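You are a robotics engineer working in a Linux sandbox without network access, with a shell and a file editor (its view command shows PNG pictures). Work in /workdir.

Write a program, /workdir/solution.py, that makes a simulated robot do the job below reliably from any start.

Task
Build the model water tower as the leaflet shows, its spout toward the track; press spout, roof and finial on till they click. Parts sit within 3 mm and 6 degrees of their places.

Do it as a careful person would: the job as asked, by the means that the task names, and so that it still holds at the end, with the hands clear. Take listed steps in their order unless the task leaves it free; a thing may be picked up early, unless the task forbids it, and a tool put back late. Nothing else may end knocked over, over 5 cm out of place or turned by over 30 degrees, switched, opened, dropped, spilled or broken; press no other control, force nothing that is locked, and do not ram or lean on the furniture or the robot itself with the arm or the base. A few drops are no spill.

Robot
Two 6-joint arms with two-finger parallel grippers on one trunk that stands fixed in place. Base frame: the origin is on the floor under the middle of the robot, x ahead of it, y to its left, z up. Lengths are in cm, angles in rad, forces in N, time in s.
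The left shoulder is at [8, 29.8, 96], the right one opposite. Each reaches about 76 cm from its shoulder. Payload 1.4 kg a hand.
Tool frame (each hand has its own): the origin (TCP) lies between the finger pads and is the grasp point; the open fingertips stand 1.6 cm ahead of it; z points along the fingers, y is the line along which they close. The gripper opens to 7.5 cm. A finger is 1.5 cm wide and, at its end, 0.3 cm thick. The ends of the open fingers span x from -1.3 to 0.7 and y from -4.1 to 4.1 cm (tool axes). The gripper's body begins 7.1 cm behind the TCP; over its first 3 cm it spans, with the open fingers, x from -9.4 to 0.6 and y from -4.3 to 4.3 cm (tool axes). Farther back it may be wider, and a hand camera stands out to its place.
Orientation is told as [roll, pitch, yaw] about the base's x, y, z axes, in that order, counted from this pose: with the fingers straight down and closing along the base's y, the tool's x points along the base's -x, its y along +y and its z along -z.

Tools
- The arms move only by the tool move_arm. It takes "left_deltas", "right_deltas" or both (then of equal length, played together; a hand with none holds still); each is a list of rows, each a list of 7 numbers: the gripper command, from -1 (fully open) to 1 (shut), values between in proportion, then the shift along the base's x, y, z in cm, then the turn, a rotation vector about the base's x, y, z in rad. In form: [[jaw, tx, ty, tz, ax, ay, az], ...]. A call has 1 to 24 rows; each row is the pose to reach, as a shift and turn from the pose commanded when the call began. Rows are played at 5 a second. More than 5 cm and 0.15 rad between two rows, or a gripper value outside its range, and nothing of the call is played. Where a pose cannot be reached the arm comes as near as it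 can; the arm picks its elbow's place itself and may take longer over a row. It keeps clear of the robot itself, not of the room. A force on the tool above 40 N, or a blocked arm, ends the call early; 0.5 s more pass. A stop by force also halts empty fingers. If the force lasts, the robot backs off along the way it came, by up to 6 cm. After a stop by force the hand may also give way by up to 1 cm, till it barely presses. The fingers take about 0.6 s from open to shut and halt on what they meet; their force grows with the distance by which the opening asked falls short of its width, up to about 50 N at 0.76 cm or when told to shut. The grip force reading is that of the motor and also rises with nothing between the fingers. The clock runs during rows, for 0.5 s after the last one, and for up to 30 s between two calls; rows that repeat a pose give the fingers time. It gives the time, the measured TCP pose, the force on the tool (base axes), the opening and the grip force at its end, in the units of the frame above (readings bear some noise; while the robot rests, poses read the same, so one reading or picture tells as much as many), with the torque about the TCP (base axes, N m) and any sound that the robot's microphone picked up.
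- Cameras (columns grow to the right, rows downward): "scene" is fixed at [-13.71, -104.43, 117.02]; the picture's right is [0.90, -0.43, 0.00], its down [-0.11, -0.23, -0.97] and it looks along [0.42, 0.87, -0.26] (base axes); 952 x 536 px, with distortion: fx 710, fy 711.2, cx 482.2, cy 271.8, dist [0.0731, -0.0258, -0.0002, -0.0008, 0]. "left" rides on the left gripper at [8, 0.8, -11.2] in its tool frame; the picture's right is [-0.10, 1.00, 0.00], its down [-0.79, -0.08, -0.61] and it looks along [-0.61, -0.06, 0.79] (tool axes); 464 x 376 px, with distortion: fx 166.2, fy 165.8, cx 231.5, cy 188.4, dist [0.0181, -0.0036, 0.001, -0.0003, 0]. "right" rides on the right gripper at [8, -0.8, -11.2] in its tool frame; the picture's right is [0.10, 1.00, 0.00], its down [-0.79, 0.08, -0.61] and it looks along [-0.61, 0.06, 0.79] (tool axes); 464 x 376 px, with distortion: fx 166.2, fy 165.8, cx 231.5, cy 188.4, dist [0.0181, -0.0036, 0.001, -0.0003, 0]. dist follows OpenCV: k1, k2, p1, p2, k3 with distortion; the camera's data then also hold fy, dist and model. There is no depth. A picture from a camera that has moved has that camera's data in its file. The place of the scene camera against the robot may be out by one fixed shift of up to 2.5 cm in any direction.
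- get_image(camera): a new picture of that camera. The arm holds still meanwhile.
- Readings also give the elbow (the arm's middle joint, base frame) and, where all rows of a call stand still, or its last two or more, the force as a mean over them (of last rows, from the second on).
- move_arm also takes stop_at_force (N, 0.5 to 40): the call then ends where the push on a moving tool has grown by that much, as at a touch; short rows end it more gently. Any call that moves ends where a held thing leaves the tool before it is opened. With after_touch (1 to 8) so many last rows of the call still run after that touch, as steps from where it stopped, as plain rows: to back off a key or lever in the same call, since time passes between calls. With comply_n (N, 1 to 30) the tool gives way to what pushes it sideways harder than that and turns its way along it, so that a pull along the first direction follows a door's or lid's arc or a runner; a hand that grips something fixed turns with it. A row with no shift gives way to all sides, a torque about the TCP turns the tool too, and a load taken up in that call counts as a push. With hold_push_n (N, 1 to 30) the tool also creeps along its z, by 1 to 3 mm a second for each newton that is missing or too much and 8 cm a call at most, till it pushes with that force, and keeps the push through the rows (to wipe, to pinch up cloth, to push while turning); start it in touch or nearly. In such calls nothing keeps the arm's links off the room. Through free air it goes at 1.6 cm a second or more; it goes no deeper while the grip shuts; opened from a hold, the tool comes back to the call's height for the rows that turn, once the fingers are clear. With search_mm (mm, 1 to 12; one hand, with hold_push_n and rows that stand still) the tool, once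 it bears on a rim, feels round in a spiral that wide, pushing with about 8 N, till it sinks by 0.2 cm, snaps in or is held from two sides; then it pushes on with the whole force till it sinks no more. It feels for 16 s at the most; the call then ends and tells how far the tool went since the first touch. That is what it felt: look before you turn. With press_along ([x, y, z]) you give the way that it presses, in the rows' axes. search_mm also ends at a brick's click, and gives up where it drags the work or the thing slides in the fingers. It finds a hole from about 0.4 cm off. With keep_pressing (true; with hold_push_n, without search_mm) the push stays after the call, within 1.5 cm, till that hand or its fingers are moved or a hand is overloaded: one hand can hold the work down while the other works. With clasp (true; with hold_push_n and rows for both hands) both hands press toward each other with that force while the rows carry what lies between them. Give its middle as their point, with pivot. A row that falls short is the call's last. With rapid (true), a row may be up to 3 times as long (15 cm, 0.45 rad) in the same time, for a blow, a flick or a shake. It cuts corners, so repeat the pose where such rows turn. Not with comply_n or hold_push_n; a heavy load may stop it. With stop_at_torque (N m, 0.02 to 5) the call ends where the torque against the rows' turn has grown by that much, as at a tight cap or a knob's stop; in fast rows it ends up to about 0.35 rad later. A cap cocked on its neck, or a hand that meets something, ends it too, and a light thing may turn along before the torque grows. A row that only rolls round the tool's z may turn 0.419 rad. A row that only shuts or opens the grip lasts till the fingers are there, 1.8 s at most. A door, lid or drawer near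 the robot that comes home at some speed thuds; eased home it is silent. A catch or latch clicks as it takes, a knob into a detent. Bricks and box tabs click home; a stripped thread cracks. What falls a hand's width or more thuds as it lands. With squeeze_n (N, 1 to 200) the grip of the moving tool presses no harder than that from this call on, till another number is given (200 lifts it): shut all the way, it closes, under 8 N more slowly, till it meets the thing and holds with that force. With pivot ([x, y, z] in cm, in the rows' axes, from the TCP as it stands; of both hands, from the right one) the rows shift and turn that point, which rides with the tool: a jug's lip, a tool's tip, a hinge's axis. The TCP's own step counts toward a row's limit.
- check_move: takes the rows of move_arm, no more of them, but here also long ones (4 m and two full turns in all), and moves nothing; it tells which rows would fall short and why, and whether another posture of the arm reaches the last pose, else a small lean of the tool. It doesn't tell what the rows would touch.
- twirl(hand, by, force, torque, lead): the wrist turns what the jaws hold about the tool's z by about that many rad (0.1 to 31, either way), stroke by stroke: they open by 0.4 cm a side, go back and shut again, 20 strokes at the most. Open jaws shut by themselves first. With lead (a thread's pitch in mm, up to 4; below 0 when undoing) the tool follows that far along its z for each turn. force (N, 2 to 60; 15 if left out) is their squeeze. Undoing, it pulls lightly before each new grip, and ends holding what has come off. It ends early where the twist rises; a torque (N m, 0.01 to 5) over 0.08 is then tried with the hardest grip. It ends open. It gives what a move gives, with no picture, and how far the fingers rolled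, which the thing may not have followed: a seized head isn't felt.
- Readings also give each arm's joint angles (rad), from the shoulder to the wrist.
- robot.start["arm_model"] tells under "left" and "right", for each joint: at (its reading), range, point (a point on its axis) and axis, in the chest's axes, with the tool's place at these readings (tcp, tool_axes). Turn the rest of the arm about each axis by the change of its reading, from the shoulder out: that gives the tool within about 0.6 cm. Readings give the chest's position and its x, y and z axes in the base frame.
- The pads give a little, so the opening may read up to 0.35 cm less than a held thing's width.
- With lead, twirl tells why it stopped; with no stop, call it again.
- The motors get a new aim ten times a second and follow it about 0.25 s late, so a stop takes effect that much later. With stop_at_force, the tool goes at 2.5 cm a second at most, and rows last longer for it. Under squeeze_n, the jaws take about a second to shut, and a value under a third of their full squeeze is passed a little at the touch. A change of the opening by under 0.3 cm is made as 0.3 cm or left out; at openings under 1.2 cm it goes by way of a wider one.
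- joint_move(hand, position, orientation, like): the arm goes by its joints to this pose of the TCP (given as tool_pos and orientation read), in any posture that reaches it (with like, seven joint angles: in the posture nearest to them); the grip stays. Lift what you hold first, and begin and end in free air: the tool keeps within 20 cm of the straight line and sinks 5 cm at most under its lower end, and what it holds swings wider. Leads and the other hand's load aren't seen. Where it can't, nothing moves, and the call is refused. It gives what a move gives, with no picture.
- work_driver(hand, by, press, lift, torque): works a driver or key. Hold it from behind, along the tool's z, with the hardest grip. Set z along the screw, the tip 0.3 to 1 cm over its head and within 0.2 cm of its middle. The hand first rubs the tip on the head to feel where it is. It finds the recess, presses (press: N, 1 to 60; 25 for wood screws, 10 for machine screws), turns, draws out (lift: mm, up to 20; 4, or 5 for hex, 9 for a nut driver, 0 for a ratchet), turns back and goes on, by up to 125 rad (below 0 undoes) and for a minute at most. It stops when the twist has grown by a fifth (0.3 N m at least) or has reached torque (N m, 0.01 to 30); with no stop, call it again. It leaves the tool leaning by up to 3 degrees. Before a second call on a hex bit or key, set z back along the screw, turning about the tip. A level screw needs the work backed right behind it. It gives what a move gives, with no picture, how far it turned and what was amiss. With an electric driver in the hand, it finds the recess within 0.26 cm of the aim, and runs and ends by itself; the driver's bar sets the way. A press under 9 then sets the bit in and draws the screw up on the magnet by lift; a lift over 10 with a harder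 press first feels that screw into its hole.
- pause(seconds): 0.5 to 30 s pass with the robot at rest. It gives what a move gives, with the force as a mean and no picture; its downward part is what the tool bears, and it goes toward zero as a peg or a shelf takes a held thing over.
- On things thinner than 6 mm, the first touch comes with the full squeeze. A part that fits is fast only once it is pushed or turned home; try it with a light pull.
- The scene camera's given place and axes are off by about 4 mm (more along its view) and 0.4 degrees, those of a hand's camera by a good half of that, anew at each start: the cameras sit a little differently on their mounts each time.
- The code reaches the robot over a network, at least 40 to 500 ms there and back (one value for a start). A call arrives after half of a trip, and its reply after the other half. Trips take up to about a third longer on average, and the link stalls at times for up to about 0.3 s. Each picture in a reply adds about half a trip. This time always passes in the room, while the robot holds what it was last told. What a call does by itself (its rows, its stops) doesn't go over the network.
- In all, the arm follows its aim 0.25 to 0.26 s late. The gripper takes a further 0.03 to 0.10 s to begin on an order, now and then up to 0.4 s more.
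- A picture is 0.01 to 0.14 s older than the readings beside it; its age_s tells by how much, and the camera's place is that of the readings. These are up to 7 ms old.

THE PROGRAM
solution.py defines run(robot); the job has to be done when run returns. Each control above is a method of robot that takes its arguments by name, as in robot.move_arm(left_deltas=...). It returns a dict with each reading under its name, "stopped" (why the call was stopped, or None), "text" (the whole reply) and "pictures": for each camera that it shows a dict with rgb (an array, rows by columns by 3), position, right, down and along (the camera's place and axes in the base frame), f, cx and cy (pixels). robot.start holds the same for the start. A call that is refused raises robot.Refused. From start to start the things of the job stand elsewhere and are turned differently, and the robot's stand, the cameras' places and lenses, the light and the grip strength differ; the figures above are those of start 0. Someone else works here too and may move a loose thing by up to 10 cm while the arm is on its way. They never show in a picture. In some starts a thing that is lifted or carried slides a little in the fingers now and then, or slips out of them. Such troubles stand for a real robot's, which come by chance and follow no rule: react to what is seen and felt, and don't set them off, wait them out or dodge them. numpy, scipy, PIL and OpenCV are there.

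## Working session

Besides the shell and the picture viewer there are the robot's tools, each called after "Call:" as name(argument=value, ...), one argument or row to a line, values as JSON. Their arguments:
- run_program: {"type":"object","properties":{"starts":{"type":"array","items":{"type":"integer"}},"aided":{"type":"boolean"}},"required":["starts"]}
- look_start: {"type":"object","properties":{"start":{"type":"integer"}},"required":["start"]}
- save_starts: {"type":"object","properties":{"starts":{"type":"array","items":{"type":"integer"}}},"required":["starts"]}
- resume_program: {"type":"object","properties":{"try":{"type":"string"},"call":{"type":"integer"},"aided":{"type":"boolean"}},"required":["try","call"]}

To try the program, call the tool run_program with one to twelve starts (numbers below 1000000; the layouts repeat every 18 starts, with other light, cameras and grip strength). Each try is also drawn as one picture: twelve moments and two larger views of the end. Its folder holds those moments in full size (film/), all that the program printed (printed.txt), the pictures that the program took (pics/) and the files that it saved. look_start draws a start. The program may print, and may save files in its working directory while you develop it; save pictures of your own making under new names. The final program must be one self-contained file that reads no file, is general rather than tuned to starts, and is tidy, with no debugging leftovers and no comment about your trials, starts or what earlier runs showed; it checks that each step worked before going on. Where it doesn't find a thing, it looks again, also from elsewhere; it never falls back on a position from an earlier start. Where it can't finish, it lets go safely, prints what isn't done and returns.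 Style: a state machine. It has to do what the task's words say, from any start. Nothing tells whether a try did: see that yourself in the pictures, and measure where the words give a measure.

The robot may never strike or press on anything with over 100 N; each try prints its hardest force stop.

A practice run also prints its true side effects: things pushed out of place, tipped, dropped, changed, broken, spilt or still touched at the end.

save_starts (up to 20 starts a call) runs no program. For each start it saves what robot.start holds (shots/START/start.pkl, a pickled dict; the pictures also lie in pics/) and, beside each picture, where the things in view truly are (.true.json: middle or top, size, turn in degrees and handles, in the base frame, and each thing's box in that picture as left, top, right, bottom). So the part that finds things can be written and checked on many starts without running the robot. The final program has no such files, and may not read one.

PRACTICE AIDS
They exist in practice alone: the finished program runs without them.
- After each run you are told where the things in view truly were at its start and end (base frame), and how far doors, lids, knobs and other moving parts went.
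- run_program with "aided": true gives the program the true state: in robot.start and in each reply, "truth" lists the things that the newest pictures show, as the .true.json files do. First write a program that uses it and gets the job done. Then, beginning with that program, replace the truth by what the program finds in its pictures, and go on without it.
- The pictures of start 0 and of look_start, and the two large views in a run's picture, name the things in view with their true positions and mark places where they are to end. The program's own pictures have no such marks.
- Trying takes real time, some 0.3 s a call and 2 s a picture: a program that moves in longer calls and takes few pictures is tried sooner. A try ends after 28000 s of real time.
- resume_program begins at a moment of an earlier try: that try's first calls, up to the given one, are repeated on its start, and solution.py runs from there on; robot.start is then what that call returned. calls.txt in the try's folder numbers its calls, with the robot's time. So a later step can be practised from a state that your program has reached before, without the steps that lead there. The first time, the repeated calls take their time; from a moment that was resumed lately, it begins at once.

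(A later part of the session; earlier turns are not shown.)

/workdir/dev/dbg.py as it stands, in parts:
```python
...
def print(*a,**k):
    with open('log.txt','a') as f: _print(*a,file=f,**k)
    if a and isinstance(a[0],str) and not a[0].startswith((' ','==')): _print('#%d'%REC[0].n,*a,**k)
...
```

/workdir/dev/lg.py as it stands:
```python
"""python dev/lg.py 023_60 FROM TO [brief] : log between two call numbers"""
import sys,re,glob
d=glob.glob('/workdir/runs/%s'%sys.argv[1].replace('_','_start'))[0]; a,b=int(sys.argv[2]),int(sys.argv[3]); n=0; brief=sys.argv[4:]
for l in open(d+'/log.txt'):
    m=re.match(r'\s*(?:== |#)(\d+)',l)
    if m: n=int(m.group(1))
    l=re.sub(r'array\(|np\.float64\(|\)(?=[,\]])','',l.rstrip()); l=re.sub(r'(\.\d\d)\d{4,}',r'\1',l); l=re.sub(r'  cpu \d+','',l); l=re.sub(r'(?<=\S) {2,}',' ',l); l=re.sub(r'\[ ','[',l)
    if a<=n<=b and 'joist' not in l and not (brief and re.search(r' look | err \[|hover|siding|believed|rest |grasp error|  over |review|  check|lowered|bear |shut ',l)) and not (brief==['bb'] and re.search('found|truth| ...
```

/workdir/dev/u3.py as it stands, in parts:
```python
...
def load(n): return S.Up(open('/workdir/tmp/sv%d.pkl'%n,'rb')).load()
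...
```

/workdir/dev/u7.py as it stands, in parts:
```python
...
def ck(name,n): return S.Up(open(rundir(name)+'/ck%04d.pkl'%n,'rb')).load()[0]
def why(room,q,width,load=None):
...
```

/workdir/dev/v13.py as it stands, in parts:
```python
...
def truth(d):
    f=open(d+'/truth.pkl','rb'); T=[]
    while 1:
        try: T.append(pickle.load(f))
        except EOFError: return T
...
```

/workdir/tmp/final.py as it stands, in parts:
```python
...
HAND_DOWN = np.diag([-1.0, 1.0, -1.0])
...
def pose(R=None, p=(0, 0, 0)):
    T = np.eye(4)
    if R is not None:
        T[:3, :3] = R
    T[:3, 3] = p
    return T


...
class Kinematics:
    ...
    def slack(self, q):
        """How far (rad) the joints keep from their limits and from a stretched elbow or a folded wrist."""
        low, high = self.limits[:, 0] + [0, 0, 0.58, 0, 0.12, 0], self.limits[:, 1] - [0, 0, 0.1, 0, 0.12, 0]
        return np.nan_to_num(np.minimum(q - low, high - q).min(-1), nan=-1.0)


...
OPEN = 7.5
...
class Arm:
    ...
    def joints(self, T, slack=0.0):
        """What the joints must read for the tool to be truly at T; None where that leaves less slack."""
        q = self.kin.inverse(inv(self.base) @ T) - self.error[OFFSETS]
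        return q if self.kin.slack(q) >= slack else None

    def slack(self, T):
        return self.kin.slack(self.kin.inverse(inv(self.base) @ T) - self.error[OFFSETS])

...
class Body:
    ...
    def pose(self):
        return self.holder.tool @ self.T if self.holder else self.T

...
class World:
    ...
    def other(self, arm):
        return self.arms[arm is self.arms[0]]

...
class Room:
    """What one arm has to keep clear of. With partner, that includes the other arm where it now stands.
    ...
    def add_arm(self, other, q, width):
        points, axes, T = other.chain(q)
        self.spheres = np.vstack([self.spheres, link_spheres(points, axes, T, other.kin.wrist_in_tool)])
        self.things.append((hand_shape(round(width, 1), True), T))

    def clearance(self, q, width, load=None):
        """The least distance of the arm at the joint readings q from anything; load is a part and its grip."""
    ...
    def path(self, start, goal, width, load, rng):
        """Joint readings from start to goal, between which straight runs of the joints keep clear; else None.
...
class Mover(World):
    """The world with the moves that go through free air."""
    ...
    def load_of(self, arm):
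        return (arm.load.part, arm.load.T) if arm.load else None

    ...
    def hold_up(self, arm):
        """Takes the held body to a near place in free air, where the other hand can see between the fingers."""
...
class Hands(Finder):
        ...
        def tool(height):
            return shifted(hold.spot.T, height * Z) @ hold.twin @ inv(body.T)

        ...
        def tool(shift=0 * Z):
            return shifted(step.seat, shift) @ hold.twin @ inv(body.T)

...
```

```bash
cd /workdir; cat > dev/sy.py <<'EOF'
import pickle,glob,re,numpy as np,os
for d in sorted(glob.glob('/workdir/runs/0[234]*_start*')):
    if not os.path.exists(d+'/truth.pkl'): continue
    L=open(d+'/log.txt').read()
    m=[x for x in re.finditer(r'== (\d+) PRESS spout',L)]
    if not m: continue
    recs=[]
    with open(d+'/truth.pkl','rb') as f:
        while True:
            try: recs.append(pickle.load(f))
            except Exception: break
    n0=int(m[0].group(1)); 
    e=re.search(r'== (\d+) \w+ tank',L[m[0].start():]); n1=int(e.group(1)) if e else 9999
    seq=[];st={}
    for n,now in recs:
        for k,v in now.items(): st[k]=v[0]
        if n0-3<=n<=n1 and 'spout' in now:
            y=(st['spout'][1]-st['footing'][1]+180)%360-180; p=(st['platform'][1]-st['footing'][1]+180)%360-180
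            it=(int(y),int(p))
            if not seq or seq[-1]!=it: seq.append(it)
    y=(st['spout'][1]-st['footing'][1]+180)%360-180
    pl=re.findall(r"REGRIP spout.*\n(?:.*\n)*? +plan \[\('(\w+)', array\(\[[^\]]*\]\), array\(\[([^\]]*)\]",L)
    fy=np.radians(st['footing'][1]); R=np.array([[np.cos(fy),np.sin(fy)],[-np.sin(fy),np.cos(fy)]])
    sw=[]
    for a,v in pl:
        v=np.array([float(x) for x in v.split(',')]); u=R@v[:2]; sw.append('%s%d'%(a[0],np.degrees(np.arctan2(u[0],u[1]))))
    ask=re.findall(r'askew (\S+)',L)
    print(os.path.basename(d),sw,'final',int(y),seq[:12],[int(round(57.3*float(a))) for a in ask])
EOF
python dev/sy.py
```

```text
022_start0 ['r0'] final -2 [(-1, 0)] []
022_start3 ['r171'] final -3 [(-3, 1), (-3, 0), (-3, 1), (-2, 0), (-3, 0)] []
022_start4 ['l8'] final 0 [(-1, 0), (0, 0)] []
022_start7 ['l141', 'l0', 'r-62', 'r4'] final 0 [(0, 0), (1, 0), (0, 1), (1, 1)] []
023_start55 ['r81'] final -4 [(-5, 0), (-5, -1), (-5, 0)] []
023_start60 ['r-1'] final 0 [(0, 0)] []
023_start62 ['r-1'] final -4 [(-4, 0)] []
023_start64 ['r2'] final -1 [(2, 1), (0, 1)] []
023_start69 ['r4'] final 0 [(-2, -1), (-1, 0), (0, 0)] []
028_start16 ['r-1'] final 2 [(4, 0), (2, 0), (2, 1)] []
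028_start62 ['r1'] final 3 [(-1, -1), (3, -1), (2, -2), (4, 0)] []
028_start69 ['r4'] final -2 [(2, -1), (-3, 0)] []
029_start11 ['r0'] final -1 [(0, 0), (-1, 0), (0, 0), (-1, 0)] []
029_start12 ['l-2'] final -3 [(5, 0), (-3, 0)] []
029_start14 ['r2'] final 1 [(5, -1), (1, -1)] []
029_start17 ['l-3'] final -1 [(-1, -1)] []
029_start59 ['l3'] final 0 [(-6, 0), (-1, 0)] []
029_start60 ['r6', 'r40'] final 0 [(0, 0), (-1, 0), (0, 0), (-1, 0), (0, 0), (-1, 0)] []
029_start9 ['l-69'] final 2 [(2, 0)] []
034_start12 ['l0'] final 0 [(1, 0), (0, 0)] []
034_start23 ['l-1'] final 1 [(1, 1), (2, 1), (1, 0)] []
034_start59 ['l0'] final 0 [(-1, 2), (0, 1), (0, 2)] []
035_start108 ['l3'] final -6 [(-8, 0), (-7, 0), (-6, 0)] []
035_start109 ['r80'] final 5 [(3, 0), (5, 0)] []
035_start116 ['r-2'] final -1 [(-3, -1), (-1, 0)] []
035_start118 ['r4'] final 1 [(1, 0)] []
035_start121 ['r-2'] final 1 [(1, 0)] []
039_start110 ['l2', 'r1'] final 0 [(0, 0), (4, 0), (-2, 0), (0, 0), (-1, 0), (0, 0)] [4, 1, -1]
039_start111 ['l-85'] final 1 [(1, 0), (1, 1), (1, 0)] [0]
039_start112 ['l7'] final -3 [(-4, -1), (-3, 0), (-2, 0)] [-2]
039_start123 ['r5'] final 0 [(-2, -2), (-2, -1)] [-1]
039_start124 ['r2'] final 1 [(-1, 0), (1, 0), (0, 0)] [-2]
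040_start113 ['l-3'] final 4 [(4, 1), (7, 2), (5, 2), (5, 1)] [8, 6]
040_start114 ['r-3'] final -3 [(-2, 1), (-1, 1), (-2, 0)] [-2]
040_start115 ['l1', 'r30', 'r30'] final -5 [(1, 0), (-3, 0), (-1, 1), (0, 0), (0, -3), (-5, -2), (-2, -1), (2, -2), (0, -2), (-5, -2), (-4, -1)] [-2, -4, 3, -3]
041_start115 ['r-48', 'r-50', 'r-54', 'r35', 'l40', 'r-3'] final -2 [(5, 0), (6, 0), (-4, 0), (-3, 0), (-2, 1), (4, 0), (-5, 0), (-4, 0), (1, 0), (2, 0), (-1, 0), (0, 0)] [7, 4, 4, 6, 3, 8, 0, 4, 1]
042_start128 ['r-13'] final 4 [(0, 0), (4, 0), (4, -1), (3, -1), (4, 0)] [-1, -3]
042_start129 ['l-90'] final 1 [(1, 0)] []
042_start133 ['r-57'] final 1 [(4, 0), (0, 0), (1, 0)] [6, 6, 6]
042_start135 ['l-73'] final -4 [(2, 0), (0, 0), (-5, 0), (-3, 0)] [7, 2]
042_start137 ['r0'] final 0 [(0, 0)] [0]
042_start142 ['r-7'] final 0 [(0, 1)] [-3]
043_start206 ['r0'] final -1 [(-1, 0), (1, 0), (-1, 0), (-1, -1), (-1, 0)] [1, 3, 6]
043_start210 ['l0'] final -1 [(-6, 0), (-1, 0), (2, 0), (0, 1), (-1, 0)] [-11, -6, -6]
043_start211 ['r6', 'l-7'] final 5 [(-4, -1), (-3, 0), (-2, 0), (-3, 0), (-2, 0), (0, 0), (3, 0), (2, 0), (2, 1), (7, 1), (6, 1)] [-4, -2, 3, 3, -1]
043_start216 ['l0'] final 1 [(0, 0), (2, 0), (2, 1)] [0]
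043_start217 ['r78'] final -7 [(0, 0), (3, 0), (-7, 0), (-6, 0)] [3]
043_start219 ['l-90', 'l-85'] final 0 [(3, 1), (2, 1), (3, 1), (5, 1), (2, 1), (4, 0), (0, 0), (3, 0), (2, 0), (1, 0), (2, 0), (0, 0)] [8, 7, 10, 9, 7, 5, 4]
043_start233 ['l-5'] final -2 [(-3, -1), (-2, -1), (-2, 0)] [-2]
```

```bash
cd /workdir; grep -n "== .* ladder" runs/043_start210/log.txt | head -30 | cut -c1-80; awk '/== .*RELEASE ladder/{f=1} f' runs/043_start210/log.txt | grep -E "believed|found|check|truth|colour|review ladder" | sed -E 's/array\(//g; s/ +/ /g' | cut -c1-200 | head -40; echo; cat runs/04[0-3]_start*/log.txt | awk '/== .* FIT /{p=$4} /home sunk/{ if ($0 ~ /\[\]/) print p, $3}' | sort | awk '{a[$1]=a[$1]" "$2} END{for(k in a) print k, a[k]}'
```

```text
1033:== 896 INSPECT ladder  cpu 271 mem 435/479
1037:== 903 PLAN ladder  cpu 272 mem 435/479
1040:== 903 TAKE ladder  cpu 276 mem 436/479
1057:== 921 EXAMINE ladder  cpu 277 mem 436/479
1064:== 929 PLAN ladder  cpu 280 mem 436/479
1066:== 929 FIT ladder  cpu 280 mem 436/479
1093:== 955 RELEASE ladder  cpu 282 mem 436/479
1094:== 958 CHECK ladder  cpu 282 mem 436/479
1109:== 972 RECOVER ladder  cpu 285 mem 436/479
1110:== 972 CHOOSE ladder  cpu 285 mem 436/479
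1112:== 972 INSPECT ladder  cpu 285 mem 436/479
1119:== 976 RECOVER ladder  cpu 288 mem 452/479
1120:== 976 SURVEY ladder  cpu 288 mem 452/479
1135:== 994 CHOOSE ladder  cpu 295 mem 435/501
1137:== 994 INSPECT ladder  cpu 295 mem 435/501
1144:== 998 RECOVER ladder  cpu 300 mem 428/501
1145:== 1001 SURVEY ladder  cpu 300 mem 428/501
1160:== 1018 CHOOSE ladder  cpu 310 mem 458/501
1162:== 1018 RECOVER ladder  cpu 310 mem 458/501
1163:== 1021 SURVEY ladder  cpu 310 mem 458/501
1178:== 1038 CHOOSE ladder  cpu 320 mem 458/501
1180:== 1038 RECOVER ladder  cpu 320 mem 458/501
1181:== 1041 SURVEY ladder  cpu 320 mem 458/501
1196:== 1058 CHOOSE ladder  cpu 331 mem 494/501
1198:== 1058 RECOVER ladder  cpu 331 mem 494/501
1199:== 1061 SURVEY ladder  cpu 331 mem 494/501
1214:== 1078 CHOOSE ladder  cpu 341 mem 494/501
1216:== 1078 RECOVER ladder  cpu 341 mem 494/501
1217:== 1081 SURVEY ladder  cpu 341 mem 494/501
1232:== 1098 CHOOSE ladder  cpu 350 mem 499/564
 check [ 0.218 -0.644 0.831 -0.077 -0.074 -0.018] lean -0.02
 check [ 0.139 -0.678 0.833 -0.054 -0.088 -0.013] lean -0.03
 check [ 0.152 -0.685 0.837 -0.053 -0.088 -0.014] lean -0.01
 check [ 0.316 -0.669 0.831 -0.048 -0.131 -0.065] lean -0.00
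check: the ladder does not sit in its place
 truth [59.8 -4.6 80.4] (-85.0, 4) est [59.37 -4.185 80.349] -86 8
 believed (12, 'ladder', [59.414, -4.261, 80.335]), [-0.118, 0.023, 0.993]), '0.54/27 0.66/19')
 NOT found 12 ladder [59.414 -4.261 80.335] [-0.118 0.023 0.993] 0.54/27 0.66/19
 NOT found 11 ladder [59.758 -3.842 79.545] [-0.093 0.023 0.995] 0.43/35 0.62/19
 found 18 ladder [21.834 20.25 77.608] [0.146 0.353 0.924] 0.40/63 0.19/15! 0.49/67
 found 16 ladder [21.308 17.369 72.765] [ 0.002 1. -0.015] 0.40/80 0.58/63 0.35/44!
 truth [59.8 -4.6 80.4] (-85.0, 4) est [21.834 20.25 77.608] 105 22
 believed (-38, 'ladder', [21.84 , 20.246, 77.607]), [0.146, 0.353, 0.924]), '0.17/73! 0.03/75!')
 NOT found 19 ladder [21.528 13.23 73.117] [-0.026 -0.999 -0.024] 0.61/89 0.33/59!
 NOT found 19 ladder [21.68 12.97 73.086] [ 0.01 0.999 -0.047] 0.52/86 0.41/64
 NOT found 58 ladder [47.351 -7.65 74.027] [ 0.121 -0.992 0.038] 0.61/88 0.44/100 0.54/129
 NOT found 49 ladder [47.163 -6.512 74.227] [-0.167 0.984 0.056] 0.69/80 0.60/58 0.46/76
 NOT found 10 ladder [21.447 -3.566 72.583] [ 0.004 -1. 0.025] 0.53/83 0.44/92 0.27/84!
 NOT found 7 ladder [21.571 30.183 73.138] [-0.016 -0.999 -0.041] 0.44/78 0.29/36! 0.48/34
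 NOT found 30 ladder [ 21.446 -15.156 72.855] [0.015 0.997 0.08 ] 0.78/78 0.42/81 0.33/54!
 NOT found 16 ladder [21.516 2.663 73.237] [0.011 0.995 0.097] 0.55/67 0.41/67
 NOT found 4 ladder [59.704 -3.824 79.52 ] [-0.061 -0.046 0.997] 0.57/15 0.68/3!
 NOT found 1 ladder [21.552 -6.087 72.526] [-0.009 -1. -0.012] 0.41/74 0.46/63 0.27/54!
 NOT found 15 ladder [21.326 3.929 72.718] [ 0.001 -1. -0.006] 0.47/89 0.42/70
 NOT found 15 ladder [21.26 1.511 72.92 ] [ 0.026 -0.98 0.199] 0.45/77 0.41/81
 NOT found 16 ladder [21.437 32.105 73.291] [ 0.001 0.992 -0.128] 0.48/91 0.44/28
 NOT found 10 ladder [21.417 2.758 72.667] [ 0.002 -0.999 -0.037] 0.46/81 0.42/64 0.21/11!
 NOT found 16 ladder [ 21.371 -13.325 72.708] [-0.002 0.995 0.103] 0.49/89 0.45/69 0.32/29!
 NOT found 14 ladder [21.346 3.378 72.568] [-0.004 -1. -0.012] 0.47/97 0.46/68 0.39/49!
 NOT found 29 ladder [21.555 11.523 73.108] [ 0.004 -1. 0.03 ] 0.56/76 0.48/73 0.42/44
 NOT found 23 ladder [21.567 15.579 73.044] [ 0.009 -0.999 0.044] 0.50/82 0.42/40 0.51/47
 found 46 ladder [49.635 -6.077 74.775] [-0.175 0.982 0.074] 1.05/70 0.47/38 0.23/14!
 found 37 ladder [49.006 -5.741 76.04 ] [ 0.264 -0.922 -0.284] 1.05/72 0.30/16! 0.20/23!
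 truth [59.8 -4.6 80.4] (-85.0, 4) est [65.784 -6.652 74.305] -119 61
 believed (-27, 'ladder', [65.781, -6.652, 74.304]), [-0.67 , 0.563, 0.485]), '0.28/24! 0.15/90!')
 found 30 ladder [ 68.363 -10.357 72.788] [-0.046 -0.997 0.054] 0.68/15 0.67/67
 found 18 ladder [ 68.057 -10.384 73.096] [-0.17 -0.973 0.156] 0.53/91 0.43/34
 truth [59.8 -4.6 80.4] (-85.0, 4) est [61.953 -2.231 89.081] 118 91
 believed (-90, 'ladder', [61.959, -2.246, 89.083]), [ 0.885, 0.465, -0.023]), '0.11/112! 0.06/148!')
 NOT found 25 ladder [67.864 -9.518 72.865] [0.008 1. 0.006] 0.94/40

finial  0.39 0.46 0.48 0.50 0.50 0.50 0.50 0.52 0.52 0.53 0.55 0.56
tank  0.64 0.65 0.66 0.66 0.68 0.69 0.69 0.70 0.71 0.73 0.75 0.75 0.76 0.76 0.78
platform  0.50 0.50 0.57 0.57 0.57 0.58 0.59 0.60 0.60 0.61 0.62 0.62 0.62 0.63 0.63 0.63 0.63 0.63 0.64 0.65 0.66 0.68 0.69 0.70 0.72
frost  0.71 0.71 0.72 0.73 0.74 0.76 0.76 0.78 0.80 0.81 0.83 0.85 0.94
roof  0.44 0.47 0.49 0.58 0.60 0.62 0.62 0.63 0.64 0.64 0.65 0.72 0.72 0.74
ladder  0.50 0.76 0.77 0.78 0.78 0.80 0.82 0.83 0.85 0.86 0.88 0.94
bent  0.78 0.79 0.79 0.79 0.80 0.80 0.82 0.82 0.82 0.82 0.83 0.83 0.83 0.83 0.84 0.84 0.84 0.85 0.85 0.85 0.86 0.86 0.86 0.86 0.87 0.87 0.87 0.87 0.87 0.87 0.88 0.89 0.90 0.91 0.91 0.93 0.94 0.95
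```

```bash
cd /workdir; sed -n 1,135p src/c_view.py; sed -n 1,45p src/d_parts.py; sed -n 90,140p dev/dbg.py
```

```text
from b_shape import *
from scipy.spatial.distance import cdist

# ----------------------------------------------------------------------------
# Pictures, and the fit of a shape's edges to them
# ----------------------------------------------------------------------------
TABLE_Z = 72.0
TABLE_GREY = np.array([150.0, 150.0, 150.0])


def lookup(image, uv, how=cv2.INTER_LINEAR):
    flat = uv.reshape(-1, 2).astype(np.float32)
    grid = np.pad(flat, ((0, -len(flat) % 256 or 256), (0, 0))).reshape(-1, 256, 2)
    out = cv2.remap(image, grid, None, how, borderMode=cv2.BORDER_REPLICATE)
    return out.reshape((-1,) + image.shape[2:])[:len(flat)].reshape(uv.shape[:-1] + image.shape[2:])


class View:
    """One picture with its lens. T is the camera's pose; its axes are right, down and along."""

    def __init__(self, picture):
        self.rgb = np.asarray(picture["rgb"], np.float32)[..., :3]
        self.size = np.array(self.rgb.shape[1::-1])
        self.focal = np.array([picture["f"], picture.get("fy", picture["f"])], float)
        self.middle = np.array([picture["cx"], picture["cy"]], float) - 0.45
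        self.dist = np.array(picture.get("dist", np.zeros(5)), float)
        u, _, vt = np.linalg.svd(np.column_stack([picture[k] for k in ("right", "down", "along")]))
        self.T = pose(u @ vt, picture["position"])
        self.smooth = cv2.GaussianBlur(self.rgb, (0, 0), 0.5)
        self.du = cv2.Scharr(self.smooth, -1, 1, 0) / 32
        self.dv = cv2.Scharr(self.smooth, -1, 0, 1) / 32
        self.grain = max(0.35, 1.1 * float(np.median(np.abs(self.du.mean(2)))))

    def bend(self, xy):
        k1, k2, p1, p2, k3 = self.dist
        x, y = xy[..., 0], xy[..., 1]
        r2 = np.minimum(x * x + y * y, 5.0)
        k = 1 + r2 * (k1 + r2 * (k2 + r2 * k3))
        return np.stack([x * k + 2 * p1 * x * y + p2 * (r2 + 2 * x * x),
                         y * k + 2 * p2 * x * y + p1 * (r2 + 2 * y * y)], -1)

    def project(self, points):
        c = (points - self.T[:3, 3]) @ self.T[:3, :3]
        depth = np.maximum(c[..., 2:], 0.05)
        return self.bend(np.clip(c[..., :2] / depth, -9, 9)) * self.focal + self.middle

    def rays(self, uv):
        goal = (np.asarray(uv, float) - self.middle) / self.focal
        xy = goal.copy()
        for _ in range(4):
            xy += goal - self.bend(xy)
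        return unit(np.concatenate([xy, np.ones(xy.shape[:-1] + (1,))], -1)) @ self.T[:3, :3].T

    def on_level(self, uv, z):
        rays = self.rays(uv)
        return self.T[:3, 3] + rays * ((z - self.T[2, 3]) / np.minimum(rays[..., 2:], -1e-3))

    def inside(self, uv, border=3):
        return ((uv > border) & (uv < self.size - 1 - border)).all(-1)

    def pixel_rates(self, points, normals):
        """How many pixels each point's picture moves along its 2-D normal for a shift of 1 cm."""
        uv = self.project(points)
        return np.stack([((self.project(points + 0.01 * a) - uv) * normals).sum(-1) for a in (X, Y, Z)], -1) / 0.01


def cast_scene(scene, eye, rays):
    """The first hit of each ray among (shape, pose) pairs, the table or the walls."""
    down = rays[:, 2] < -0.25
    depth = np.where(down, (TABLE_Z - 0.6 - eye[2]) / np.minimum(rays[:, 2], -0.25), 500.0)
    colour = np.where(down[:, None], TABLE_GREY, np.nan)
    normal = np.tile(Z, (len(rays), 1))
    for shape, T in scene:
        d, c, n = shape.cast(T, eye, rays)
        first = d < depth
        depth[first], colour[first], normal[first] = d[first], c[first], n[first]
    return depth, colour, normal


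def shaded(colour, normal):
    return colour * (0.5 + 0.5 * np.maximum(normal[:, 2:], -0.3))


class Edges:
    """The edges of a shape that a view should show, with the step in colour expected across each.
    Their weights are low for creases that hardly show and where an edge of the background could pass for them,
    and are shared among edges that crowd in the picture."""

    def __init__(self, view, shape, T, scene=(), blockers=()):
        eye = view.T[:3, 3]
        local, tangents, weights = shape.outline(apply(inv(T), eye))
        points = apply(T, local)
        uv = view.project(points)
        along = (view.project(points + 0.02 * tangents @ T[:3, :3].T) - uv) / 0.02
        reach = np.linalg.norm(points - eye, axis=1)
        keep = view.inside(uv) & (np.linalg.norm(along, axis=1) > 0.2 * view.focal[0] / reach)
        keep &= (reach > 2.5) & (weights > 0)
        rays, slack = unit(points - eye), 0.06 + 0.004 * reach
        keep[keep] = shape.cast(T, eye, rays[keep])[0] > (reach - slack)[keep]
        for other, place in scene:
            keep[keep] = other.cast(place, eye, rays[keep])[0] > (reach - slack - 0.1)[keep]
        for other, place, grow in blockers:
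            keep[keep] = other.cast(place, eye, rays[keep], grow)[0] > (reach - slack - 1.6 * grow)[keep]
        normals = unit(along[keep] @ [[0, 1], [-1, 0]])
        everything = [(shape, T)] + list(scene) + [b[:2] for b in blockers]
        sides = np.vstack([uv[keep] + 0.7 * normals, uv[keep] - 0.7 * normals])
        depth, colour, facing = cast_scene(everything, eye, view.rays(sides))
        n = len(normals)
        lit = shaded(colour, facing)
        step, level = lit[:n] - lit[n:], (lit[:n] + lit[n:]).mean(1) / 2
        same = (colour[:n] == colour[n:]).all(1)
        crease = (facing[:n] * facing[n:]).sum(1) < 0.8
        real = ~same | crease | (np.abs(depth[:n] - depth[n:]) > 1.0)
        strength = np.nan_to_num(np.linalg.norm(step, axis=1) / (1.73 * level), nan=0.2)
        self.sure = (np.clip((strength - 0.2) / 0.25, 0, 1) * np.where(same, 0.8, 1.0))[real]
        self.bold = np.minimum(0.2 + 2 * strength, 1)[real]
        self.step = unit(np.nan_to_num(step))[real]
        hue = np.nan_to_num(unit(colour[:n]) - unit(colour[n:]))[real]
        self.hue = unit(hue) * np.clip(np.linalg.norm(hue, axis=1, keepdims=True) / 0.12 - 0.3, 0, 1)
        self.view, self.local, self.uv, self.normals = view, local[keep][real], uv[keep][real], normals[real]
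        faint = np.clip((level / 120) ** 2, 0.15, 1) * (0.15 + 1.2 * np.minimum(strength, 0.3))
        behind = shaded(*cast_scene(scene, eye, view.rays(uv[keep] + [[[2.5]], [[-2.5]]] * normals).reshape(-1, 3))[1:])
        rival = np.nan_to_num(behind[:n] - behind[n:])[real]
        rival = np.maximum((rival * self.step).sum(1), (1 - self.sure) * np.linalg.norm(rival, axis=1))
        rival *= ~same[real] / (np.linalg.norm(np.nan_to_num(step[real], nan=40), axis=1) + 15)
        weights = (weights[keep] * np.where(same, faint, 1.0))[real] / (1 + (rival / 0.4) ** 4)
        self.weights = weights ** 2 / (np.exp(-0.5 * cdist(self.uv, self.uv, "sqeuclidean")) @ weights)

    def rates(self, T, about):
        """How many pixels each edge moves along its normal for a nudge of the pose T about a point."""
        points = apply(T, self.local)
        rates = self.view.pixel_rates(points, self.normals)
        return np.hstack([rates, np.cross(points - about, rates)])

    def bias(self, T, about, warp=0.0):
from c_view import *
from functools import lru_cache

# ----------------------------------------------------------------------------
# The kit. A part's frame has its origin under its middle and z up as it is built in;
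# the footing's lies on its top under the tower, with the track toward -y.
# ----------------------------------------------------------------------------
CONCRETE, SHADOW, BALLAST = (207, 196, 178), (70, 65, 57), (125, 114, 100)
BOARD, PINE, BROWN = (170, 134, 96), (222, 188, 139), (116, 90, 73)
CREAM, DECK, RED, DARK_RED = (250, 236, 195), (164, 141, 114), (178, 84, 68), (51, 21, 17)
SLATE, WHITE, BLACK, STEEL = (119, 119, 122), (250, 243, 228), (80, 76, 74), (195, 188, 178)
BENT_HEIGHT = 6.93


def at(x=0.0, y=0.0, z=0.0, yaw=0.0):
    return pose(rot(Z * yaw), [x, y, z])


def footing_shape():
    s = Shape(0.3).box(15.0, (-9.8, 6.2), (-1.97, 0), CONCRETE)
    s.pocket(0, -7.62, 0, 14.9, 4.24, BALLAST, 0).line(np.array([-7.4, -5.5, 0]), np.array([7.4, -5.5, 0]))
    for y, wide, long in ((-2.1, 5.26, 0.86), (2.1, 5.26, 0.86), (0, 2.06, 2.06), (3.7, 2.06, 0.86)):
        s.pocket(0, y, 0, wide, long, SHADOW)
    return s.done()


def trestle_rack_shape():
    s = Shape(0.6).box(19.0, 22.0, (0, 0.6), BOARD)
    return s.box((-8.5, -0.5), 18.0, (0.6, 1.6), PINE).box((3, 8), (3, 7), (0.6, 1.6), PINE).done()


def tank_rack_shape():
    s = Shape(0.6).box(19.0, 22.0, (0, 0.6), BOARD)
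    for y in (-8.5, -3.0):
        s.box((-7.8, -3.2), (y - 0.3, y + 0.3), (0.6, 1.6), PINE)
    return s.lathe([(0.25, 0.6), (0.25, 1.5)], STEEL, at(1.9, -3.9), 0).done()


def leaflet_shape():
    sheet = [[x, y, z] for x in (-21, 21) for y, z in ((0, 0.15), (0.25, 0), (17.0, 26.5), (17.25, 26.35))]
    return Shape(1.0).solid(np.array(sheet), WHITE).done()


def casing_shape():
    return Shape(0.25).box(2.0, 2.0, (0, 6.9), CREAM).done()
def entering(self,state):
    rec=self.arms[0].robot
    if state.name in ('PLAN','CHOOSE') and self.body and self.body.T is not None and self.body.name in rec.truth and not self.body.holder and self.body.name!='bent':
        t=rec.truth[self.body.name]; print('      truth',t[0],t[2:],'est',self.body.centre,'%.0f %.0f'%(np.degrees(yaw_of(self.body.T)),np.degrees(angle(self.body.T[:3,2],Z))))
    if state.name in ('SURVEY','CHOOSE','PLAN','EXAMINE','FIT','PRESS','RELEASE','CHECK','RECOVER'):
        tr=self.trouble; self.trouble=None if state.name!='RECOVER' or isinstance(tr,Missing) else tr
        with open('ck%04d.pkl'%rec.n,'wb') as f: Pk(f).dump((self,state.name if state.name!='RECOVER' else 'SURVEY'))
        self.trouble=tr
    sys.stdout.flush()
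Builder.entering=entering
def _hold_state(s): return {k:v for k,v in s.__dict__.items()}
def _spot_state(s): return dict(T=s.T,entry=s.entry)
Spot.__getstate__=_spot_state
_print=print
def print(*a,**k):
    with open('log.txt','a') as f: _print(*a,file=f,**k)
    if a and isinstance(a[0],str) and not a[0].startswith((' ','==')): _print('#%d'%REC[0].n,*a,**k)
REC=[]
def run(robot):
    if RESUME:
        w,state=Up(open(RESUME,'rb')).load(); rec=w.arms[0].robot; rec._r=robot; rec.start=robot.start; state=State[state]
    else:
        rec=Rec(robot); w=Builder(rec); state=State.SURVEY
    rec.world=w; REC.append(rec); globals()['CAP']=rec.n+CAP
    if STOP:
        old=Builder.entering
        def ent(self,state):
            old(self,state)
            if state.name=='CHOOSE' and sum(s.done for s in self.steps)>=STOP: raise KeyboardInterrupt
        Builder.entering=ent
    try: w.build(state)
    except KeyboardInterrupt: print('stopped for the test')
```

```bash
cd /workdir; cp -r src src_bak12; cd dev; cat ed.py | head -20; grep -n "\.view\b" ../src/*.py | cut -c1-150; grep -n "spot\b\|\.spot\." ../src/i_hands.py ../src/k_job.py | cut -c1-150; cat u7.py | head -30; grep -n "FELL\|stopped\|== .* EXAMINE\|RECOVER" ../runs/043_start206/log.txt | cut -c1-160; ls ../runs/043_start206/ck* | xargs -n1 basename | tr '\n' ' '
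```

```text
"""tiny editing helper"""
def sub(name,old,new):
    import glob
    f=glob.glob('/workdir/src/%s_*.py'%name)[0]; s=open(f).read()
    assert s.count(old)==1,(name,s.count(old),old)
    open(f,'w').write(s.replace(old,new))
def cut(name,a,b,new):
    import glob
    f=glob.glob('/workdir/src/%s_*.py'%name)[0]; s=open(f).read()
    assert s.count(a)==1,(name,s.count(a),a)
    i=s.index(a); j=s.index(b,i) if b else len(s)
    open(f,'w').write(s[:i]+new+s[j:])
../src/c_view.py:120:        self.view, self.local, self.uv, self.normals = view, local[keep][real], uv[keep][real], normals[real]
../src/c_view.py:132:        rates = self.view.pixel_rates(points, self.normals)
../src/c_view.py:140:        ray = middle - self.view.T[:3, 3]
../src/c_view.py:141:        cov = spread(0.09 * norm(ray) / self.view.focal[0], 0.25 / size) + spread(warp * norm(ray), warp)
../src/c_view.py:156:        view, n = self.view, self.normals[:, None]
../src/c_view.py:172:        where = self.view.project(apply(T, self.local))[:, None] + offsets[:, None] * self.normals[:, None]
../src/c_view.py:173:        response = self.response(where) * self.view.inside(where, 1)
../src/c_view.py:177:        clear = mid ** 2 / (mid ** 2 + (3.0 * self.view.grain + 1.0) ** 2)
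../src/h_find.py:34:        self.view = view
../src/h_find.py:63:        return self.view.T[:3, 3]
../src/h_find.py:68:        return self.view.focal[0] / max(self.eye[2] - TABLE_Z, 12)
../src/h_find.py:72:        uv = self.view.project(points)
../src/h_find.py:74:        return uv, self.view.inside(uv, 0) & (depth > np.linalg.norm(points - self.eye, axis=-1) - 0.3)
../src/h_find.py:91:        cover = (normals * back).sum(-1) * self.view.focal.prod() / (back * back).sum(-1) ** 1.5
../src/h_find.py:104:        uv = self.view.project(edges.local[::step] @ poses[:, :3, :3].transpose(0, 2, 1) + poses[:, None, :3, 3])
../src/h_find.py:107:        return (along * self.view.inside(uv)) @ edges.weights[::step] * step
../src/h_find.py:119:        edges = Edges(tint.view, part.shape, T)
../src/h_find.py:197:            with self.recalling(tint.view):
../src/h_find.py:198:                cov = self.sighting(tint.view, body, body.centre)[1]
../src/h_find.py:201:                fits.append(self.measure(tint.view, body, hint))
../src/i_hands.py:182:        body.visited.append(hold.spot.T)
../src/i_hands.py:183:        self.glide(hold.arm, shifted(hold.arm.sent, hold.spot.entry), 0.5)
../src/i_hands.py:196:            return shifted(hold.spot.T, height * Z) @ hold.twin @ inv(body.T)
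from u3 import *
globals().update({k:v for k,v in S.__dict__.items() if k not in ('print','__name__','run')})
def ck(name,n): return S.Up(open(rundir(name)+'/ck%04d.pkl'%n,'rb')).load()[0]
def why(room,q,width,load=None):
    arm=room.arm; joints,axes,T=arm.chain(q); links=link_spheres(joints,axes,T,arm.kin.wrist_in_tool)
    hand=apply(T,HAND_POINTS+np.outer(HAND_SIDES*width/2,Y)); pts=np.vstack([hand,links[3:]]); rad=np.r_[HAND_RADII,LINK_RADII[3:]]
    r=[('table',(pts[:,2]-rad).min()-72),('wall',room.wall-(pts[:,1]+rad).max()),('self',(cdist(hand[::3],links[:10])-LINK_RADII[:10]).min()+1)]
    for i,(s,P) in enumerate(room.things):
        d=s.distance(P,pts)-rad; r.append(('%s@%s'%(np.round(s.high-s.low,1),np.round(apply(inv(T),pts[d.argmin()]),1)),d.min()))
    if len(room.spheres):
        ap=cdist(pts,room.spheres)-LINK_RADII-rad[:,None]-.5; r.append(('sph%d@%s'%(ap.min(0).argmin(),np.round(apply(inv(T),pts[ap.min(1).argmin()]),1)),ap.min()))
    return [(n,round(float(d),2)) for n,d in sorted(r,key=lambda x:x[1])[:2]]
310:== 267 EXAMINE spout  cpu 150 mem 385/385
716:== 608 EXAMINE ladder  cpu 266 mem 483/483
718:== 610 RECOVER ladder  cpu 273 mem 484/484
720:== 610 EXAMINE ladder  cpu 273 mem 484/484
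721:   FELL SHORT left [ 1.255  1.187  0.755 -0.011  2.762  0.365] [ 0.399 -1.165  3.395 -0.132 -0.042 -0.012] th: 7.38
729:== 613 RECOVER ladder  cpu 276 mem 484/484
733:   #619 TEXT stopped in row 2 (left hand): the force on the tool passed its limit at 73 N (the readings are from after the stop) (forearm on the other arm);
738:   #620 TEXT stopped in row 2 (left hand): the arm was blocked (forearm on the other arm); the commanded pose is now the measured one
740:== 620 EXAMINE ladder  cpu 280 mem 484/484
741:   FELL SHORT right [-0.044  0.042  1.698  1.35   1.648 -0.051] [-1.772  2.247  0.067  0.113  0.071 -0.012] 41]
749:== 622 RECOVER ladder  cpu 280 mem 484/484
751:== 627 EXAMINE ladder  cpu 280 mem 484/484
752:   FELL SHORT right [-0.043  0.042  1.698  1.347  1.65  -0.055] [-1.832  2.267  0.077  0.115  0.073 -0.017] 41]
760:== 629 RECOVER ladder  cpu 280 mem 484/484
761:   FELL SHORT right [-0.039  0.041  1.702  1.353  1.627 -0.041] [-1.612  1.727  0.157  0.091  0.066 -0.007] 41]
768:   FELL SHORT right [-0.039  0.041  1.702  1.353  1.627 -0.041] [-1.612  1.727  0.157  0.091  0.066 -0.007] 41]
775:   FELL SHORT right [-0.024  0.035  1.724  1.479  1.436 -0.012] [ 1.798 -2.043 -0.263 -0.103 -0.071  0.012] 1.436, -0.012]
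783:== 644 EXAMINE ladder  cpu 284 mem 484/484
821:== 674 RECOVER ladder  cpu 306 mem 484/484
854:== 698 EXAMINE ladder  cpu 316 mem 484/484
ck0000.pkl ck0020.pkl ck0025.pkl ck0040.pkl ck0050.pkl ck0056.pkl ck0071.pkl ck0088.pkl ck0091.pkl ck0093.pkl ck0099.pkl ck0113.pkl ck0136.pkl ck0139.pkl ck0141.pkl ck0147.pkl ck0161.pkl ck0192.pkl ck0195.pkl ck0197.pkl ck0202.pkl ck0216.pkl ck0240.pkl ck0246.pkl ck0248.pkl ck0254.pkl ck0267.pkl ck0274.pkl ck0284.pkl ck0290.pkl ck0302.pkl ck0352.pkl ck0361.pkl ck0363.pkl ck0365.pkl ck0402.pkl ck0404.pkl ck0410.pkl ck0423.pkl ck0444.pkl ck0450.pkl ck0452.pkl ck0461.pkl ck0472.pkl ck0492.pkl ck0497.pkl ck0506.pkl ck0508.pkl ck0513.pkl ck0524.pkl ck0546.pkl ck0552.pkl ck0554.pkl ck0570.pkl ck0575.pkl ck0581.pkl ck0585.pkl ck0590.pkl ck0608.pkl ck0610.pkl ck0613.pkl ck0620.pkl ck0622.pkl ck0627.pkl ck0629.pkl ck0644.pkl ck0651.pkl ck0660.pkl ck0667.pkl ck0674.pkl ck0677.pkl ck0684.pkl ck0698.pkl ck0706.pkl ck0791.pkl ck0794.pkl ck0796.pkl 
```

```bash
cd /workdir/dev; python lg.py 043_206 606 622 | cut -c1-200 | head -40; cat > t_a.py <<'EOF'
from u7 import *
w=ck('043_206',608); arm=w.arms[0]; other=w.arms[1]
print(arm.load and arm.load.name, other.tool[:3,3])
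calls=[]
def travel(self,arm,T,opening=None,ask=True):
    g=arm.joints(T); print(T[:3,3], Room(self,arm).clearance(g,arm.width,self.load_of(arm)), why(Room(self,arm),g,arm.width))
    for p in ((29,31,100),(26,42,100),(22,44,108),(24,31,112),(34,44,104),(20,38,102)):
        P=pose(HAND_DOWN,[p[0],p[1]*other.side,p[2]]); r=Room(self,other,partner=False); r.add_arm(arm,g,arm.width)
        print(p, other.slack(P), r.clearance(other.joints(P,-1),OPEN))
Mover.travel=travel
w.hold_up(arm)
EOF
OMP_NUM_THREADS=1 python t_a.py
```

```text
   #608 look l ladder[0.66/84]
         ladder err [0.67 0.37 0.19] y-21 t0
== 608 EXAMINE ladder mem 483/483
examine: there is no clear way for the left arm
== 610 RECOVER ladder mem 484/484
== 610 CHOOSE ladder mem 484/484
== 610 EXAMINE ladder mem 484/484
   FELL SHORT left [1.255 1.187 0.755 -0.011 2.762 0.365] [0.399 -1.165 3.395 -0.132 -0.042 -0.012] th: 7.38
right_grasp_force: 0.2
right_joint angles: [-0.042, 0.038, 0.0, 1.695, 1.337, 1.627, -0.04]
right_elbow: [8.99, -30.1, 122.39]
left joints allow a turn about the tool's z of: [0.349, -1.571]
chest position: [-0.01, -0.0, 96.01]
chest axes: [[1.0, 0.0, 0.0], [0.0, 1.0, 0.0], [0.0, 0.0, 1.0]]
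examine: there is no clear way for the left arm
== 613 RECOVER ladder mem 484/484
   #619 TEXT right joints allow a turn about the tool's z of: [0.175, -0.349]
   #619 TEXT the left forearm leant on something, up to 48 N
   #619 TEXT hardest press of base, trunk or arm so far: 40 N
   #619 TEXT stopped in row 2 (left hand): the force on the tool passed its limit at 73 N (the readings are from after the stop) (forearm on the other arm); the commanded pose is now the measured one
   #620 TEXT right hand out of reach, approached as far as the arm can: row 2 (row 2: the arm would meet the other arm; short by 0.6 cm and 0.035 rad)
   #620 TEXT right joints allow a turn about the tool's z of: [0.349, -0.175]
   #620 TEXT the left forearm leant on something, up to 43 N
   #620 TEXT hardest press of base, trunk or arm so far: 40 N
   #620 TEXT stopped in row 2 (left hand): the arm was blocked (forearm on the other arm); the commanded pose is now the measured one
== 620 CHOOSE ladder mem 484/484
== 620 EXAMINE ladder mem 484/484
   FELL SHORT right [-0.044 0.042 1.698 1.35 1.648 -0.051] [-1.772 2.247 0.067 0.113 0.071 -0.012] 41]
right joints allow a turn about the tool's z of: [0.873, 0.0]
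the left forearm leant on something, up to 14 N
chest position: [-0.01, -0.0, 96.01]
chest axes: [[1.0, 0.0, 0.0], [0.0, 1.0, 0.0], [0.0, 0.0, 1.0]]
hardest press of base, trunk or arm so far: 40 N
stops so far: 2, the hardest at 73 N
examine: there is no clear way for the right arm
== 622 RECOVER ladder mem 484/484
ladder [ 45.458 -33.529  80.593]
[ 42.1 -27.   95. ] 0.5149412781054579 [('sph4@[ -9.8  -1.6 -16.6]', 1.81), ('[19.3 13.9 21.5]@[ 0.7 -4.4 -4.7]', 4.49)]
(29, 31, 100) 0.11820070890144163 -3.7914406061349806
(26, 42, 100) 0.11879412169739045 0.8044143308445759
(22, 44, 108) -0.20769970240781865 4.390066419638504
(24, 31, 112) -0.38562250396061404 -1.3292556493384633
(34, 44, 104) -0.11473220414599328 4.962320784366097
(20, 38, 102) 0.008080606909549148 -3.373817548430176
```

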